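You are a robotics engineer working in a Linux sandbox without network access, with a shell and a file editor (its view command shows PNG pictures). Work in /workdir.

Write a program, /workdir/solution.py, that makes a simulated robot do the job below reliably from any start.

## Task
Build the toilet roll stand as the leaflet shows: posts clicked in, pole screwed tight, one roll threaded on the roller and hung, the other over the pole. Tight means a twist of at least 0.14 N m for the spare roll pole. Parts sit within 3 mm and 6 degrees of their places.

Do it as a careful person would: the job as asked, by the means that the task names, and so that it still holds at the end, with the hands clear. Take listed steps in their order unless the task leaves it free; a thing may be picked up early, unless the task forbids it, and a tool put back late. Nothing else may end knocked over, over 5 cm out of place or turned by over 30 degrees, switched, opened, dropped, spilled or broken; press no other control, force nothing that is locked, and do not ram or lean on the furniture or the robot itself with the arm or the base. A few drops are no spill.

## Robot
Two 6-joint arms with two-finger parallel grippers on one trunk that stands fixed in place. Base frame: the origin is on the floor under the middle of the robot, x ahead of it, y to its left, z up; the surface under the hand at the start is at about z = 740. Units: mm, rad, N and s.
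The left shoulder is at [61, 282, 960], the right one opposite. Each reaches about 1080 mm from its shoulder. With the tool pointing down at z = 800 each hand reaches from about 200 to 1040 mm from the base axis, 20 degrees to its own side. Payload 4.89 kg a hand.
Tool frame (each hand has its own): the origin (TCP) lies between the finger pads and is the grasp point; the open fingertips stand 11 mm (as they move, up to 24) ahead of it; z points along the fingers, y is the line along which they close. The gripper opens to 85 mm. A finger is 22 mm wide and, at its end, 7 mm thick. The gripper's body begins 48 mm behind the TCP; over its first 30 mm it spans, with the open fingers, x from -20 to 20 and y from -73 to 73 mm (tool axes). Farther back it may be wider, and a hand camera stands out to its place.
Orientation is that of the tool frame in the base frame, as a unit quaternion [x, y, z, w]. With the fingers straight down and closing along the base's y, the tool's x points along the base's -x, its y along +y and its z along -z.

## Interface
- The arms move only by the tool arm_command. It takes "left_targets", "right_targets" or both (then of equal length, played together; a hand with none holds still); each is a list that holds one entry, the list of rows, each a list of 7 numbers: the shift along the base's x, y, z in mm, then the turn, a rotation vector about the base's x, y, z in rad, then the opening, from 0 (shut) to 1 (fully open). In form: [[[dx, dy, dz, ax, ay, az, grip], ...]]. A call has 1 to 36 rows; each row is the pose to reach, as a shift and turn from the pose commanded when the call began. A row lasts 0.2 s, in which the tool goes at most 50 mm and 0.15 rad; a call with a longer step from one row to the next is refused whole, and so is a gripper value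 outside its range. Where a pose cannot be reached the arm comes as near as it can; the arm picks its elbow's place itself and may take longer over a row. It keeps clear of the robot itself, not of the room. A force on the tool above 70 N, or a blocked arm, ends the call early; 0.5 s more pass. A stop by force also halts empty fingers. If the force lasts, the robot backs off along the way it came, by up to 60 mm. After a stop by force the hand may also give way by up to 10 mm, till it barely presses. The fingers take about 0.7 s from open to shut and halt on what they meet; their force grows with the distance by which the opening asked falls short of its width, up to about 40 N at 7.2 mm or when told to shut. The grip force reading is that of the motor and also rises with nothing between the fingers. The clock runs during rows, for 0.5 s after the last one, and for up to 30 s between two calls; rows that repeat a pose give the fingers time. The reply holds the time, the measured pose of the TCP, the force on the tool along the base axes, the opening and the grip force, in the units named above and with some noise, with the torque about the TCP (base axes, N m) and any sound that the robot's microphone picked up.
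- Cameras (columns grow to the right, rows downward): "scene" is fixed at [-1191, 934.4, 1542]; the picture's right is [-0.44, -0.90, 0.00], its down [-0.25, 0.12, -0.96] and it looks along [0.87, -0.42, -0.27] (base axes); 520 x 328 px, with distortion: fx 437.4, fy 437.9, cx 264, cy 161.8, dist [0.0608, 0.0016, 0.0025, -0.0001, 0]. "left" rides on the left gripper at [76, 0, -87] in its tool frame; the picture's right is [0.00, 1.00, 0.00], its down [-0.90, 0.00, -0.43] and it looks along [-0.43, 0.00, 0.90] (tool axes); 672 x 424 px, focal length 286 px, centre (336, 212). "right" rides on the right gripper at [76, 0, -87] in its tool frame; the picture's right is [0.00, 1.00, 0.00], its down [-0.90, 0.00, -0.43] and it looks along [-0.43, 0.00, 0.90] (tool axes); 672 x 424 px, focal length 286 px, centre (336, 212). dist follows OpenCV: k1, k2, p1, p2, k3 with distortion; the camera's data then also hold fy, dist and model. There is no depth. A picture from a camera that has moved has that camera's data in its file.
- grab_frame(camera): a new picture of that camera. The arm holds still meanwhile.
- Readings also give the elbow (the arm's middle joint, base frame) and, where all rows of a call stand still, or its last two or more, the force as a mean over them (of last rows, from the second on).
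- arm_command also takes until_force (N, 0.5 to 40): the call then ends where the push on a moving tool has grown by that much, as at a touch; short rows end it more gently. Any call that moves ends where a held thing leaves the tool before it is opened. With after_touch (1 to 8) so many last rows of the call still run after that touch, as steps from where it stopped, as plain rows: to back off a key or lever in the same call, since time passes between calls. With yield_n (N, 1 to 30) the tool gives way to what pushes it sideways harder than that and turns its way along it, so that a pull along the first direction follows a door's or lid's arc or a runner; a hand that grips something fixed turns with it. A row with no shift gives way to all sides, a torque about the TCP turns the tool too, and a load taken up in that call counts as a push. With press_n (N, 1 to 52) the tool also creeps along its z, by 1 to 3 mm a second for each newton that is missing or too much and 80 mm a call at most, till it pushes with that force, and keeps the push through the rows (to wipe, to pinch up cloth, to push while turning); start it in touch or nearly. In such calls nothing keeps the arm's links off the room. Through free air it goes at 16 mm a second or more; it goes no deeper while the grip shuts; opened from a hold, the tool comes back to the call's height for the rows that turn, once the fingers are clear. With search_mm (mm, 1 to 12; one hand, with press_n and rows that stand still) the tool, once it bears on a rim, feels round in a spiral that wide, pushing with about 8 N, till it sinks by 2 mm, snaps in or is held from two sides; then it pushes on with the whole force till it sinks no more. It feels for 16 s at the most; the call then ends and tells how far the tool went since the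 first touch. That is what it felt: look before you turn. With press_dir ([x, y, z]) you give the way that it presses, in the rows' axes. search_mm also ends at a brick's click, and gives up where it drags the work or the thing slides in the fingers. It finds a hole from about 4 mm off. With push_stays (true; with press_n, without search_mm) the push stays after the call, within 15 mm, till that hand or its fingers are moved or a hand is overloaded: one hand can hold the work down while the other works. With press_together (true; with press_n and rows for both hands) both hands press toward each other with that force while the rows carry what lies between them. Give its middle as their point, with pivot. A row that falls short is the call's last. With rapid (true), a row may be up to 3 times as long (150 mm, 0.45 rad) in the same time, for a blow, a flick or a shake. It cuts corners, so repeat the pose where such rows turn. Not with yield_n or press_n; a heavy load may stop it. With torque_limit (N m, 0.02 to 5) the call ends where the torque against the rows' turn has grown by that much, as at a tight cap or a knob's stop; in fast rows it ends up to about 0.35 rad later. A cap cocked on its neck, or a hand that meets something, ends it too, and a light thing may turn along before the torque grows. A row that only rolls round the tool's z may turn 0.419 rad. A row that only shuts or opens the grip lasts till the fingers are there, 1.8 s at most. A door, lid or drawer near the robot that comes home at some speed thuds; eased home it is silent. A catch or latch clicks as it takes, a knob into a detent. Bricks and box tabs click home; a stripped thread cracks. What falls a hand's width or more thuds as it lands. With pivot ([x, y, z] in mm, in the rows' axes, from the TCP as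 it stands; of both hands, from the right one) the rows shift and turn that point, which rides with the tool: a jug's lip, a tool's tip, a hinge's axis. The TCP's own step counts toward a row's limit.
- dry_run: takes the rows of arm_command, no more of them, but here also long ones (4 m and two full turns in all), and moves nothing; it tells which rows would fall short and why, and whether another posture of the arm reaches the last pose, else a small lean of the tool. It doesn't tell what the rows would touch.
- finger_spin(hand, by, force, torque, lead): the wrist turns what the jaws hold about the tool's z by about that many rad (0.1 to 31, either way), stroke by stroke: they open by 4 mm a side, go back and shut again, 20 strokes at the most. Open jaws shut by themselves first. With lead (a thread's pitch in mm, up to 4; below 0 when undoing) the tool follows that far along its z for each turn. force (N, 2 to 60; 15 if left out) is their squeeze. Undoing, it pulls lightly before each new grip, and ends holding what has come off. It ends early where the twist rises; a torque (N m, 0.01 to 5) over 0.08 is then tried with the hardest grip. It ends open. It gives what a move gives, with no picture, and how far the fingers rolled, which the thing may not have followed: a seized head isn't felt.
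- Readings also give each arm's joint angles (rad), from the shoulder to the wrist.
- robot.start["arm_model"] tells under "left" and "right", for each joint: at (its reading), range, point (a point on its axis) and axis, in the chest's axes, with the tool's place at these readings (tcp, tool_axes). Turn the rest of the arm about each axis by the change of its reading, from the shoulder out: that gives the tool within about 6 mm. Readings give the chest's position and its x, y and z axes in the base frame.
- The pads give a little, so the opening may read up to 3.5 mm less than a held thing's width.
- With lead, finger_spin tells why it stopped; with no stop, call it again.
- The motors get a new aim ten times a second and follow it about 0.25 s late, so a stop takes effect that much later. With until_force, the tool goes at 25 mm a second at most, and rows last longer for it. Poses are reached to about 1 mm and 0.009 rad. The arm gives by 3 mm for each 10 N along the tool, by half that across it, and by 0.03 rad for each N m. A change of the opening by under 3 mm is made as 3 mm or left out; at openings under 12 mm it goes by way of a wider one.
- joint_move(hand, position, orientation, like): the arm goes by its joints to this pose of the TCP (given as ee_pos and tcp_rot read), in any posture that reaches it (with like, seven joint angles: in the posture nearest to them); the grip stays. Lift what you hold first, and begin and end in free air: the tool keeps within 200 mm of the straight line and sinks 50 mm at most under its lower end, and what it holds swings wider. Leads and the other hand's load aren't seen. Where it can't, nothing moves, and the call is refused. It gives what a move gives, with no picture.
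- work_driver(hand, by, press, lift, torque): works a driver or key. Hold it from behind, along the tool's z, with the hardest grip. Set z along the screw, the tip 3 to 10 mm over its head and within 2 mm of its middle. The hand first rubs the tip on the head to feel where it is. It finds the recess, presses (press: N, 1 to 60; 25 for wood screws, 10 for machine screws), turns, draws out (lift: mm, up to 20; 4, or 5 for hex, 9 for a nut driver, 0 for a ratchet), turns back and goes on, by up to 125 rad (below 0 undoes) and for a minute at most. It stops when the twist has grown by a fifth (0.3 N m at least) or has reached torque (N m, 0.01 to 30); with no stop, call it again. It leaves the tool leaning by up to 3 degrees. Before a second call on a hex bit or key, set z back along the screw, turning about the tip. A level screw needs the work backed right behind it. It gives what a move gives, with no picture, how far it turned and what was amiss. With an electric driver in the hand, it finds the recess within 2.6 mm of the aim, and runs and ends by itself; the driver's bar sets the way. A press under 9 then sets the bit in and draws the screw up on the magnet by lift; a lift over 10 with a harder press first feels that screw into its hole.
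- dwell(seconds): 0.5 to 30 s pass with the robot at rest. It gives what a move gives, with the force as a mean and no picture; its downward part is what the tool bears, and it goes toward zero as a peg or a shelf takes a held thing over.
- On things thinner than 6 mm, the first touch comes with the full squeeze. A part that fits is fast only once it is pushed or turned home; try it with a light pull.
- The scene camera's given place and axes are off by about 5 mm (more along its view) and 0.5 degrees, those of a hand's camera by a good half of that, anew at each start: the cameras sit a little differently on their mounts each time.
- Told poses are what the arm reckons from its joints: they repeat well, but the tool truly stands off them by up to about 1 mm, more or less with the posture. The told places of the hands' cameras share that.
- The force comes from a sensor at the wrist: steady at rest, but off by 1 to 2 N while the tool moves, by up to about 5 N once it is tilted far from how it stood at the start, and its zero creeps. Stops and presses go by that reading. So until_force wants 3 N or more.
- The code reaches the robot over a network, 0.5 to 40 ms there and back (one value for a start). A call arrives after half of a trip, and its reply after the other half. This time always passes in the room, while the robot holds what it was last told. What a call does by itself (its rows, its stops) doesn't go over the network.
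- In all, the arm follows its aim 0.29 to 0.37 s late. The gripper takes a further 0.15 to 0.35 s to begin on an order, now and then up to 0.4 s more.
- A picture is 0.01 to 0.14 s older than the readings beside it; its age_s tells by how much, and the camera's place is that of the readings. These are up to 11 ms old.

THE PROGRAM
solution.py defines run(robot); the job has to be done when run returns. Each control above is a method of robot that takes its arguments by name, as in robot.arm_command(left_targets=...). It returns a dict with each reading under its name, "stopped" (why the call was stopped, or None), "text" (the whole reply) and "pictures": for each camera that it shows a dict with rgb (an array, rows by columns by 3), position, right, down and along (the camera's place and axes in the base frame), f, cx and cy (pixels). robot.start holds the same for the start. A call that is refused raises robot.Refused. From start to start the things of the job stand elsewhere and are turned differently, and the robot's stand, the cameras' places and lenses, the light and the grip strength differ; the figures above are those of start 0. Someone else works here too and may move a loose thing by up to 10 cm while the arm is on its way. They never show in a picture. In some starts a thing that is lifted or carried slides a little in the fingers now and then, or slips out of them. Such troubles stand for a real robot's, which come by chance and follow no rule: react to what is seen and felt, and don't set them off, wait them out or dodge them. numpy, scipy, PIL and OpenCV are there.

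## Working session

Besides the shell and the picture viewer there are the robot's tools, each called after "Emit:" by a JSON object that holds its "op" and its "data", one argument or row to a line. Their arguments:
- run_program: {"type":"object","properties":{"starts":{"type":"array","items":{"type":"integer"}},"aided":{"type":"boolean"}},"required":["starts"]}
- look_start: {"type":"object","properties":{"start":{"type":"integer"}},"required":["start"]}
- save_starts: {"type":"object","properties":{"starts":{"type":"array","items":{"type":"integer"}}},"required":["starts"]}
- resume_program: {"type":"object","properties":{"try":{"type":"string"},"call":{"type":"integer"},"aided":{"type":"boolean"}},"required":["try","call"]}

Start 0 reads:
time_s: 0.0
left_ee_pos: [544.2, 287.9, 1095.6]
left_tcp_rot: [0.0, 1.0, 0.0, 0.0]
left_contact_force: [0.0, 0.0, 0.0]
left_wrist_torque: [0.0, 0.0, 0.0]
left_grip_width: 85.3
left_grip_force: 0.1
left_joint angles: [-0.005, -0.014, 0.0, 1.705, 1.691, 1.571, -0.005]
left_elbow: [54.2, 412.9, 1385.1]
right_ee_pos: [601.7, -237.6, 1036.7]
right_tcp_rot: [0.001, 1.0, 0.0, 0.0]
right_contact_force: [0.0, 0.0, 0.0]
right_wrist_torque: [0.0, 0.0, 0.0]
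right_grip_width: 85.3
right_grip_force: 0.1
right_joint angles: [0.089, 0.182, 0.0, 1.646, 1.826, 1.571, 0.091]
right_elbow: [135.9, -405.9, 1377.9]
chest position: [-0.1, -0.1, 960.0]
chest axes: [[1.0, -0.0004, 0.0], [0.0004, 1.0, 0.0], [0.0, 0.0, 1.0]]
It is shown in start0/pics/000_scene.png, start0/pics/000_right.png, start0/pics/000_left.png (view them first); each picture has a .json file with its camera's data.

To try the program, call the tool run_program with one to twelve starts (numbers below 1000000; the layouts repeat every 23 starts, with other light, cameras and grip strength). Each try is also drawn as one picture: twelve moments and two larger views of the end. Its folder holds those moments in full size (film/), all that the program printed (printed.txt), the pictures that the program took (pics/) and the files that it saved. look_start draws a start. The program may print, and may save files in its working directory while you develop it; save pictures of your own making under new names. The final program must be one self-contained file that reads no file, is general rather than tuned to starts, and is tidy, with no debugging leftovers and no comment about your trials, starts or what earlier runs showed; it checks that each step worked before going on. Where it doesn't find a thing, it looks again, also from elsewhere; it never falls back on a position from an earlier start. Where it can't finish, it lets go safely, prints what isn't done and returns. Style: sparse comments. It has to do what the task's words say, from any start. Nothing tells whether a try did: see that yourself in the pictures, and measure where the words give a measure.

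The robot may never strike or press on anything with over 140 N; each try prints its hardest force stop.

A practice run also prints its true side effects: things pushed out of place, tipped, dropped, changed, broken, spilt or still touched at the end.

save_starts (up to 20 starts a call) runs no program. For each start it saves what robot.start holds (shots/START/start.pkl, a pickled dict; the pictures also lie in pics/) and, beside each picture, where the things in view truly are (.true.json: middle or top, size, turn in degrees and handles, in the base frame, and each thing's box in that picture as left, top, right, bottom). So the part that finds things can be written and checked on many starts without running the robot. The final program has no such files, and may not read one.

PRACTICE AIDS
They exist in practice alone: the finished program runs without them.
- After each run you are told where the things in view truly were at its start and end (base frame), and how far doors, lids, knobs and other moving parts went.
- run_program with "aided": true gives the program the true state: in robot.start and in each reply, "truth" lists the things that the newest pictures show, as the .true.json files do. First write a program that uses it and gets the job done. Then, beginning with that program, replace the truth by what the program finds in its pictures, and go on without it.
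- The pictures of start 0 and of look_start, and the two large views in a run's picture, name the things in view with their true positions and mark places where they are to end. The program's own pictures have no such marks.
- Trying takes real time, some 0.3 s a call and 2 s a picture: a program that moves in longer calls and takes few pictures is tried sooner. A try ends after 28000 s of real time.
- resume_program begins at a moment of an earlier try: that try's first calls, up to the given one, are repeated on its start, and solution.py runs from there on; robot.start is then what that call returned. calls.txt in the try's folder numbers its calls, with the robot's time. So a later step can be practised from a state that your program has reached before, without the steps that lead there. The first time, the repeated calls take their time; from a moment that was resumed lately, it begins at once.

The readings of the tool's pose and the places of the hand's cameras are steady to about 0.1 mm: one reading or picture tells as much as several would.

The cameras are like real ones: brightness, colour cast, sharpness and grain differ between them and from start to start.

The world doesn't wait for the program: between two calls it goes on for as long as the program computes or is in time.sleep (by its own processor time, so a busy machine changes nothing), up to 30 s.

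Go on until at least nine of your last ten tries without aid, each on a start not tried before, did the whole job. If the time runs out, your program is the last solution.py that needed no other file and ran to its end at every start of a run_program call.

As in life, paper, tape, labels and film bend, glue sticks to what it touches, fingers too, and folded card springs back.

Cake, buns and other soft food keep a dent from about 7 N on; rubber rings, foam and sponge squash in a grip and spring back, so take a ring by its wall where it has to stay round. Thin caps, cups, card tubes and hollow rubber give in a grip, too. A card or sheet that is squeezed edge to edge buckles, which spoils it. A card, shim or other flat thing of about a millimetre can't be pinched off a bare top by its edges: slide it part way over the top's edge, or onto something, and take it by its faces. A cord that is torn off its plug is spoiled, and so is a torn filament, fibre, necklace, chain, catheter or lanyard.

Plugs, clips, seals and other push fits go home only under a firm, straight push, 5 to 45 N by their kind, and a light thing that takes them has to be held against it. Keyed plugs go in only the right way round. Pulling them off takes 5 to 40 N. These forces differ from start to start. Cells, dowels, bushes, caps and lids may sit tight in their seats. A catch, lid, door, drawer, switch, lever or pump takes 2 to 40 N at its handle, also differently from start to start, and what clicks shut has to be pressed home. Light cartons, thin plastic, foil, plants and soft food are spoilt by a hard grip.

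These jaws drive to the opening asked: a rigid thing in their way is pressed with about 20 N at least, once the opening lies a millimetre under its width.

```bash
cd /workdir; ls -laR . | head -50; cat start0/pics/*.json; nproc; free -g; python3 -c "import cv2, scipy, numpy; print(cv2.__version__, scipy.__version__, numpy.__version__)"
```

```text
.:
total 16
drwxr-xr-x  4 agent agent 4096 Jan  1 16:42 .
drwxr-xr-x 22 root  root  4096 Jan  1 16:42 ..
drwxr-xr-x  2 agent agent 4096 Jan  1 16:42 pics
drwxr-xr-x  3 agent agent 4096 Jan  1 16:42 start0

./pics:
total 8
drwxr-xr-x 2 agent agent 4096 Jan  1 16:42 .
drwxr-xr-x 4 agent agent 4096 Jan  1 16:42 ..

./start0:
total 12
drwxr-xr-x 3 agent agent 4096 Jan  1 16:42 .
drwxr-xr-x 4 agent agent 4096 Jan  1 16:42 ..
drwxr-xr-x 2 agent agent 4096 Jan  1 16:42 pics

./start0/pics:
total 1008
drwxr-xr-x 2 agent agent   4096 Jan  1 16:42 .
drwxr-xr-x 3 agent agent   4096 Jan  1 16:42 ..
-rw-r--r-- 1 agent agent    194 Jan  1  1970 000_left.json
-rw-r--r-- 1 agent agent 390171 Jan  1  1970 000_left.png
-rw-r--r-- 1 agent agent    196 Jan  1  1970 000_right.json
-rw-r--r-- 1 agent agent 357775 Jan  1  1970 000_right.png
-rw-r--r-- 1 agent agent    277 Jan  1  1970 000_scene.json
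-rw-r--r-- 1 agent agent 256794 Jan  1  1970 000_scene.png
{"position": [467.8, 288.5, 1182.3], "right": [0.0001, 1.0, -0.0009], "down": [0.9028, 0.0003, 0.4299], "along": [0.4299, -0.0008, -0.9028], "f": 286.5, "cx": 336.0, "cy": 212.0, "age_s": 0.019}{"position": [525.2, -237.4, 1124.2], "right": [0.0014, 1.0, -0.0008], "down": [0.9033, -0.0009, 0.4291], "along": [0.4291, -0.0014, -0.9033], "f": 286.5, "cx": 336.0, "cy": 212.0, "age_s": 0.023}{"position": [-1191.0, 934.4, 1542.0], "right": [-0.4366, -0.8997, 0.0], "down": [-0.2466, 0.1197, -0.9617], "along": [0.8652, -0.4199, -0.2741], "f": 437.4, "cx": 264.0, "cy": 161.8, "fy": 437.9, "dist": [0.0608, 0.0016, 0.0025, -0.0001, 0], "model": "radial", "age_s": 0.079}2
               total        used        free      shared  buff/cache   available
Mem:               3           0           3           0           0           3
Swap:              0           0           0
4.12.0 1.16.1 2.3.5
```

View /workdir/start0/pics/000_scene.png

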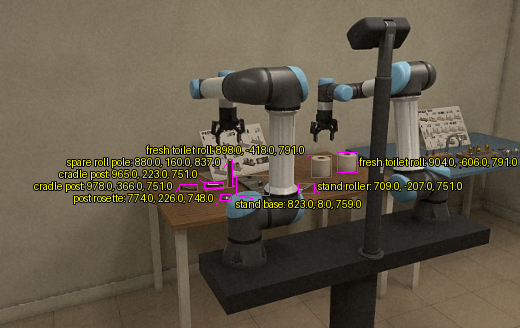

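View /workdir/start0/pics/000_right.png

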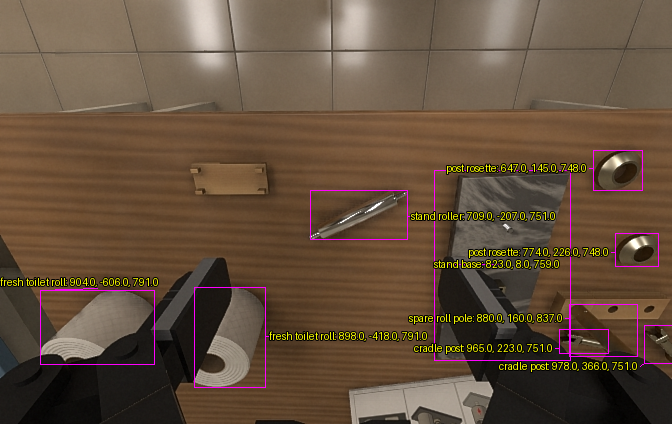

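View /workdir/start0/pics/000_left.png

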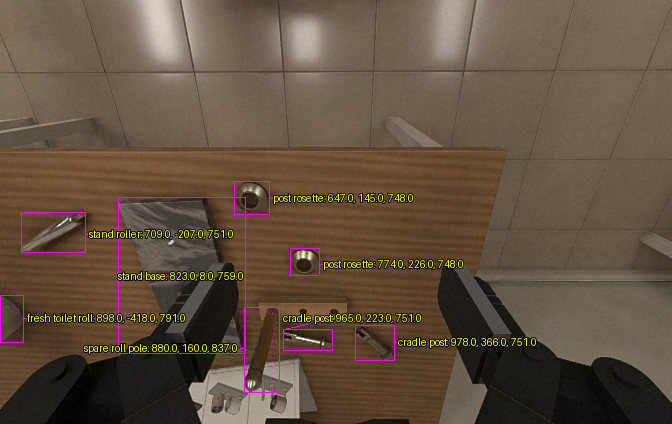

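Emit:
{"op": "save_starts", "data": {
  "starts": [0,1,2,3,4,5,6,7,8,9,10,11]
}}

```text
shots/0: start.pkl, pics/000_scene.true.json, pics/000_right.true.json, pics/000_left.true.json
shots/1: start.pkl, pics/000_scene.true.json, pics/000_right.true.json, pics/000_left.true.json
shots/2: start.pkl, pics/000_scene.true.json, pics/000_right.true.json, pics/000_left.true.json
shots/3: start.pkl, pics/000_scene.true.json, pics/000_right.true.json, pics/000_left.true.json
shots/4: start.pkl, pics/000_scene.true.json, pics/000_right.true.json, pics/000_left.true.json
shots/5: start.pkl, pics/000_scene.true.json, pics/000_right.true.json, pics/000_left.true.json
shots/6: start.pkl, pics/000_scene.true.json, pics/000_right.true.json, pics/000_left.true.json
shots/7: start.pkl, pics/000_scene.true.json, pics/000_right.true.json, pics/000_left.true.json
shots/8: start.pkl, pics/000_scene.true.json, pics/000_right.true.json, pics/000_left.true.json
shots/9: start.pkl, pics/000_scene.true.json, pics/000_right.true.json, pics/000_left.true.json
shots/10: start.pkl, pics/000_scene.true.json, pics/000_right.true.json, pics/000_left.true.json
shots/11: start.pkl, pics/000_scene.true.json, pics/000_right.true.json, pics/000_left.true.json
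```

Emit:
{"op": "look_start", "data": {
  "start": 1
}}

```text
time_s: 0.0
left_ee_pos: [619.4, 274.9, 1097.6]
left_tcp_rot: [0.0, 1.0, 0.0, 0.0]
left_contact_force: [0.0, 0.0, 0.0]
left_wrist_torque: [0.0, 0.0, 0.0]
left_grip_width: 85.1
left_grip_force: 0.1
left_joint angles: [0.019, 0.169, 0.0, 1.501, 1.672, 1.571, 0.019]
left_elbow: [132.0, 411.9, 1379.0]
right_ee_pos: [632.1, -265.1, 1046.8]
right_tcp_rot: [0.001, 1.0, 0.0, 0.0]
right_contact_force: [0.0, 0.0, 0.0]
right_wrist_torque: [0.0, 0.0, 0.0]
right_grip_width: 85.1
right_grip_force: 0.0
right_joint angles: [0.037, 0.225, 0.0, 1.566, 1.791, 1.571, 0.037]
right_elbow: [154.0, -410.2, 1374.0]
chest position: [-0.1, -0.0, 960.0]
chest axes: [[1.0, -0.0004, 0.0], [0.0004, 1.0, 0.0], [0.0, 0.0, 1.0]]
head pan, tilt: [-0.065, 0.766]
pictures: runs/002_start1/pics/000_scene.png, runs/002_start1/pics/000_right.png, runs/002_start1/pics/000_left.png
```

```bash
cd /workdir; cat shots/0/pics/000_left.true.json; echo; cat shots/0/pics/000_scene.true.json; echo; python3 -c "
import pickle
s=pickle.load(open('shots/0/start.pkl','rb'))
for k,v in s.items():
    if k=='pictures':
        for c,p in v.items(): print(c,{a:(b if a!='rgb' else b.shape) for a,b in p.items()})
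    else: print(k,v)
"
```

```text
{"time_s": 0.0, "things": [{"name": "stand base", "centre": [823.0, 8.0, 759.0], "size": [350.0, 140.0, 38.0], "yaw": -177.0, "tilt": 0, "foot_top_z": [740.0, 778.0], "box": [118, 197, 245, 353]}, {"name": "post rosette", "centre": [647.0, 145.0, 748.0], "size": [54.0, 54.0, 16.0], "yaw": 154.0, "tilt": 0, "foot_top_z": [740.0, 756.0], "box": [234, 181, 269, 214]}, {"name": "post rosette", "centre": [774.0, 226.0, 748.0], "size": [54.0, 54.0, 16.0], "yaw": -152.0, "tilt": 0, "foot_top_z": [740.0, 756.0], "box": [290, 248, 319, 275]}, {"name": "stand roller", "centre": [709.0, -207.0, 751.0], "size": [152.0, 23.0, 23.0], "yaw": -62.0, "tilt": 0, "foot_top_z": [740.0, 763.0], "box": [21, 212, 85, 252]}, {"name": "fresh toilet roll", "centre": [898.0, -418.0, 791.0], "size": [110.0, 110.0, 102.0], "yaw": 166.0, "tilt": 0, "foot_top_z": [740.0, 842.0], "box": [0, 295, 23, 342]}, {"name": "fresh toilet roll", "centre": [904.0, -606.0, 791.0], "size": [110.0, 110.0, 102.0], "yaw": -78.0, "tilt": 0, "foot_top_z": [740.0, 842.0]}, {"name": "cradle post", "centre": [965.0, 223.0, 751.0], "size": [30.0, 30.0, 102.0], "yaw": -100.0, "tilt": 96, "foot_top_z": [731.0, 772.0], "box": [283, 329, 332, 350]}, {"name": "cradle post", "centre": [978.0, 366.0, 751.0], "size": [30.0, 30.0, 102.0], "yaw": -133.0, "tilt": 96, "foot_top_z": [731.0, 772.0], "box": [355, 325, 394, 360]}, {"name": "spare roll pole", "centre": [880.0, 160.0, 837.0], "size": [27.0, 27.0, 154.0], "yaw": -90.0, "tilt": 0, "foot_top_z": [760.0, 914.0], "box": [244, 307, 279, 392]}]}
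{"time_s": 0.0, "things": [{"name": "stand base", "centre": [823.0, 8.0, 759.0], "size": [350.0, 140.0, 38.0], "yaw": -177.0, "tilt": 0, "foot_top_z": [740.0, 778.0], "box": [236, 175, 269, 195]}, {"name": "post rosette", "centre": [647.0, 145.0, 748.0], "size": [54.0, 54.0, 16.0], "yaw": 154.0, "tilt": 0, "foot_top_z": [740.0, 756.0]}, {"name": "post rosette", "centre": [774.0, 226.0, 748.0], "size": [54.0, 54.0, 16.0], "yaw": -152.0, "tilt": 0, "foot_top_z": [740.0, 756.0], "box": [220, 194, 231, 200]}, {"name": "stand roller", "centre": [709.0, -207.0, 751.0], "size": [152.0, 23.0, 23.0], "yaw": -62.0, "tilt": 0, "foot_top_z": [740.0, 763.0], "box": [298, 183, 314, 193]}, {"name": "fresh toilet roll", "centre": [898.0, -418.0, 791.0], "size": [110.0, 110.0, 102.0], "yaw": 166.0, "tilt": 0, "foot_top_z": [740.0, 842.0], "box": [311, 155, 331, 177]}, {"name": "fresh toilet roll", "centre": [904.0, -606.0, 791.0], "size": [110.0, 110.0, 102.0], "yaw": -78.0, "tilt": 0, "foot_top_z": [740.0, 842.0], "box": [337, 152, 357, 172]}, {"name": "cradle post", "centre": [965.0, 223.0, 751.0], "size": [30.0, 30.0, 102.0], "yaw": -100.0, "tilt": 96, "foot_top_z": [731.0, 772.0], "box": [204, 182, 223, 188]}, {"name": "cradle post", "centre": [978.0, 366.0, 751.0], "size": [30.0, 30.0, 102.0], "yaw": -133.0, "tilt": 96, "foot_top_z": [731.0, 772.0], "box": [179, 184, 197, 191]}, {"name": "spare roll pole", "centre": [880.0, 160.0, 837.0], "size": [27.0, 27.0, 154.0], "yaw": -90.0, "tilt": 0, "foot_top_z": [760.0, 914.0], "box": [227, 159, 232, 187]}]}
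stopped None
text time_s: 0.0
left_ee_pos: [544.2, 287.9, 1095.6]
left_tcp_rot: [0.0, 1.0, 0.0, 0.0]
left_contact_force: [0.0, 0.0, 0.0]
left_wrist_torque: [0.0, 0.0, 0.0]
left_grip_width: 85.3
left_grip_force: 0.1
left_joint angles: [-0.005, -0.014, 0.0, 1.705, 1.691, 1.571, -0.005]
left_elbow: [54.2, 412.9, 1385.1]
right_ee_pos: [601.7, -237.6, 1036.7]
right_tcp_rot: [0.001, 1.0, 0.0, 0.0]
right_contact_force: [0.0, 0.0, 0.0]
right_wrist_torque: [0.0, 0.0, 0.0]
right_grip_width: 85.3
right_grip_force: 0.1
right_joint angles: [0.089, 0.182, 0.0, 1.646, 1.826, 1.571, 0.091]
right_elbow: [135.9, -405.9, 1377.9]
chest position: [-0.1, -0.1, 960.0]
chest axes: [[1.0, -0.0004, 0.0], [0.0004, 1.0, 0.0], [0.0, 0.0, 1.0]]
time_s 0.0
left_ee_pos [544.2, 287.9, 1095.6]
left_tcp_rot [0.0, 1.0, 0.0, 0.0]
left_contact_force [0.0, 0.0, 0.0]
left_wrist_torque [0.0, 0.0, 0.0]
left_grip_width 85.3
left_grip_force 0.1
left_joint angles [-0.005, -0.014, 0.0, 1.705, 1.691, 1.571, -0.005]
left_elbow [54.2, 412.9, 1385.1]
right_ee_pos [601.7, -237.6, 1036.7]
right_tcp_rot [0.001, 1.0, 0.0, 0.0]
right_contact_force [0.0, 0.0, 0.0]
right_wrist_torque [0.0, 0.0, 0.0]
right_grip_width 85.3
right_grip_force 0.1
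right_joint angles [0.089, 0.182, 0.0, 1.646, 1.826, 1.571, 0.091]
right_elbow [135.9, -405.9, 1377.9]
chest position [-0.1, -0.1, 960.0]
chest axes [[1.0, -0.0004, 0.0], [0.0004, 1.0, 0.0], [0.0, 0.0, 1.0]]
scene {'position': array([-1191. ,   934.4,  1542. ]), 'right': array([-0.4366, -0.8997,  0.    ]), 'down': array([-0.2466,  0.1197, -0.9617]), 'along': array([ 0.8652, -0.4199, -0.2741]), 'f': 437.4, 'cx': 264.0, 'cy': 161.8, 'fy': 437.9, 'dist': array([ 0.0608,  0.0016,  0.0025, -0.0001,  0.    ]), 'model': 'radial', 'age_s': 0.079, 'rgb': (328, 520, 3)}
right {'position': array([ 525.2, -237.4, 1124.2]), 'right': array([ 1.4e-03,  1.0e+00, -8.0e-04]), 'down': array([ 9.033e-01, -9.000e-04,  4.291e-01]), 'along': array([ 0.4291, -0.0014, -0.9033]), 'f': 286.5, 'cx': 336.0, 'cy': 212.0, 'age_s': 0.023, 'rgb': (424, 672, 3)}
left {'position': array([ 467.8,  288.5, 1182.3]), 'right': array([ 1.e-04,  1.e+00, -9.e-04]), 'down': array([9.028e-01, 3.000e-04, 4.299e-01]), 'along': array([ 4.299e-01, -8.000e-04, -9.028e-01]), 'f': 286.5, 'cx': 336.0, 'cy': 212.0, 'age_s': 0.019, 'rgb': (424, 672, 3)}
arm_model {'left': {'at': [-0.00471, -0.01361, 0.0, 1.70519, 1.69192, 1.5708, -0.00506], 'range': [[-2.96706, 2.96706], [-1.65806, 1.95477], [0.0, 0.0], [0.03491, 2.86234], [-1.15192, 4.76475], [-2.96706, 2.96706], [-3.05433, 3.05433]], 'point': [[60.0, 420.0, 0.0], [60.6, 282.0, 0.0], [60.6, 282.0, 0.0], [54.3, 413.0, 425.0], [443.4, 414.8, 377.7], [444.0, 287.8, 377.7], [544.0, 288.3, 277.8]], 'axis': [[0.0, 0.0, -1.0], [-0.0047, 1.0, 0.0], [0.0, 0.0, 0.0], [-0.0047, 1.0, 0.0], [0.0047, -1.0, 0.0], [1.0, 0.0047, 0.0004], [-0.0004, 0.0001, 1.0]], 'slides': [False, False, False, False, False, False, False], 'tcp': [544.1, 288.2, 135.7], 'tool_axes': [[-1.0, 0.0004, -0.0004],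 [0.0004, 1.0, -0.0001], [0.0004, -0.0001, -1.0]]}, 'right': {'at': [0.08866, 0.18151, 0.0, 1.64497, 1.82614, 1.57097, 0.09041], 'range': [[-2.96706, 2.96706], [-1.65806, 1.95477], [0.0, 0.0], [0.03491, 2.86234], [-1.15192, 4.76475], [-2.96706, 2.96706], [-3.05433, 3.05433]], 'point': [[60.0, -420.0, 0.0], [47.8, -282.5, 0.0], [47.8, -282.5, 0.0], [135.8, -406.2, 418.0], [513.6, -372.6, 318.8], [502.3, -246.1, 318.8], [601.9, -237.3, 218.8]], 'axis': [[0.0, 0.0, 1.0], [-0.0886, 0.9961, 0.0], [0.0, 0.0, 0.0], [-0.0886, 0.9961, 0.0], [0.0886, -0.9961, 0.0], [-0.9961, -0.0886, 0.0005], [-0.0004, -0.0001, -1.0]], 'slides': [False, False, False, False, False, False, False], 'tcp': [601.8, -237.3, 76.8], 'tool_axes': [[-1.0, 0.0018, 0.0004], [0.0018, 1.0, -0.0001], [-0.0004, -0.0001, -1.0]]}}
```

View /workdir/runs/002_start1/pics/000_scene.png

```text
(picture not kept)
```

View /workdir/runs/002_start1/pics/000_left.png

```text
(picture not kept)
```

View /workdir/runs/002_start1/pics/000_right.png

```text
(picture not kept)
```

Emit:
{"op": "save_starts", "data": {
  "starts": [12,13,14,15,16,17,18,19,20,21,22]
}}

```text
shots/12: start.pkl, pics/000_scene.true.json, pics/000_right.true.json, pics/000_left.true.json
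shots/13: start.pkl, pics/000_scene.true.json, pics/000_right.true.json, pics/000_left.true.json
shots/14: start.pkl, pics/000_scene.true.json, pics/000_right.true.json, pics/000_left.true.json
shots/15: start.pkl, pics/000_scene.true.json, pics/000_right.true.json, pics/000_left.true.json
shots/16: start.pkl, pics/000_scene.true.json, pics/000_right.true.json, pics/000_left.true.json
shots/17: start.pkl, pics/000_scene.true.json, pics/000_right.true.json, pics/000_left.true.json
shots/18: start.pkl, pics/000_scene.true.json, pics/000_right.true.json, pics/000_left.true.json
shots/19: start.pkl, pics/000_scene.true.json, pics/000_right.true.json, pics/000_left.true.json
shots/20: start.pkl, pics/000_scene.true.json, pics/000_right.true.json, pics/000_left.true.json
shots/21: start.pkl, pics/000_scene.true.json, pics/000_right.true.json, pics/000_left.true.json
shots/22: start.pkl, pics/000_scene.true.json, pics/000_right.true.json, pics/000_left.true.json
```

```bash
cd /workdir; mkdir -p tools v; cat > tools/ov.py <<'E'
import pickle, json, numpy as np, cv2, glob
for k in range(23):
    s=pickle.load(open(f'shots/{k}/start.pkl','rb'))
    th={}
    for c in ['scene','left','right']:
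        for t in json.load(open(f'shots/{k}/pics/000_{c}.true.json'))['things']:
            th[(t['name'],tuple(t['centre']))]=t
    print('---',k, s['left_ee_pos'], s['right_ee_pos'], s['chest position'], s['scene']['position'], [ (c,s[c]['f'],s[c]['rgb'].shape, 'dist' in s[c]) for c in ['scene','left','right']])
    for key in sorted(th):
        t=th[key]; print('   ',t['name'],t['centre'],t['size'],t['yaw'],t['tilt'],t['foot_top_z'])
E
python3 tools/ov.py
```

```text
Traceback (most recent call last):
  File "/workdir/tools/ov.py", line 8, in <module>
    print('---',k, s['left_ee_pos'], s['right_ee_pos'], s['chest position'], s['scene']['position'], [ (c,s[c]['f'],s[c]['rgb'].shape, 'dist' in s[c]) for c in ['scene','left','right']])
                                                                             ~^^^^^^^^^
KeyError: 'scene'
```

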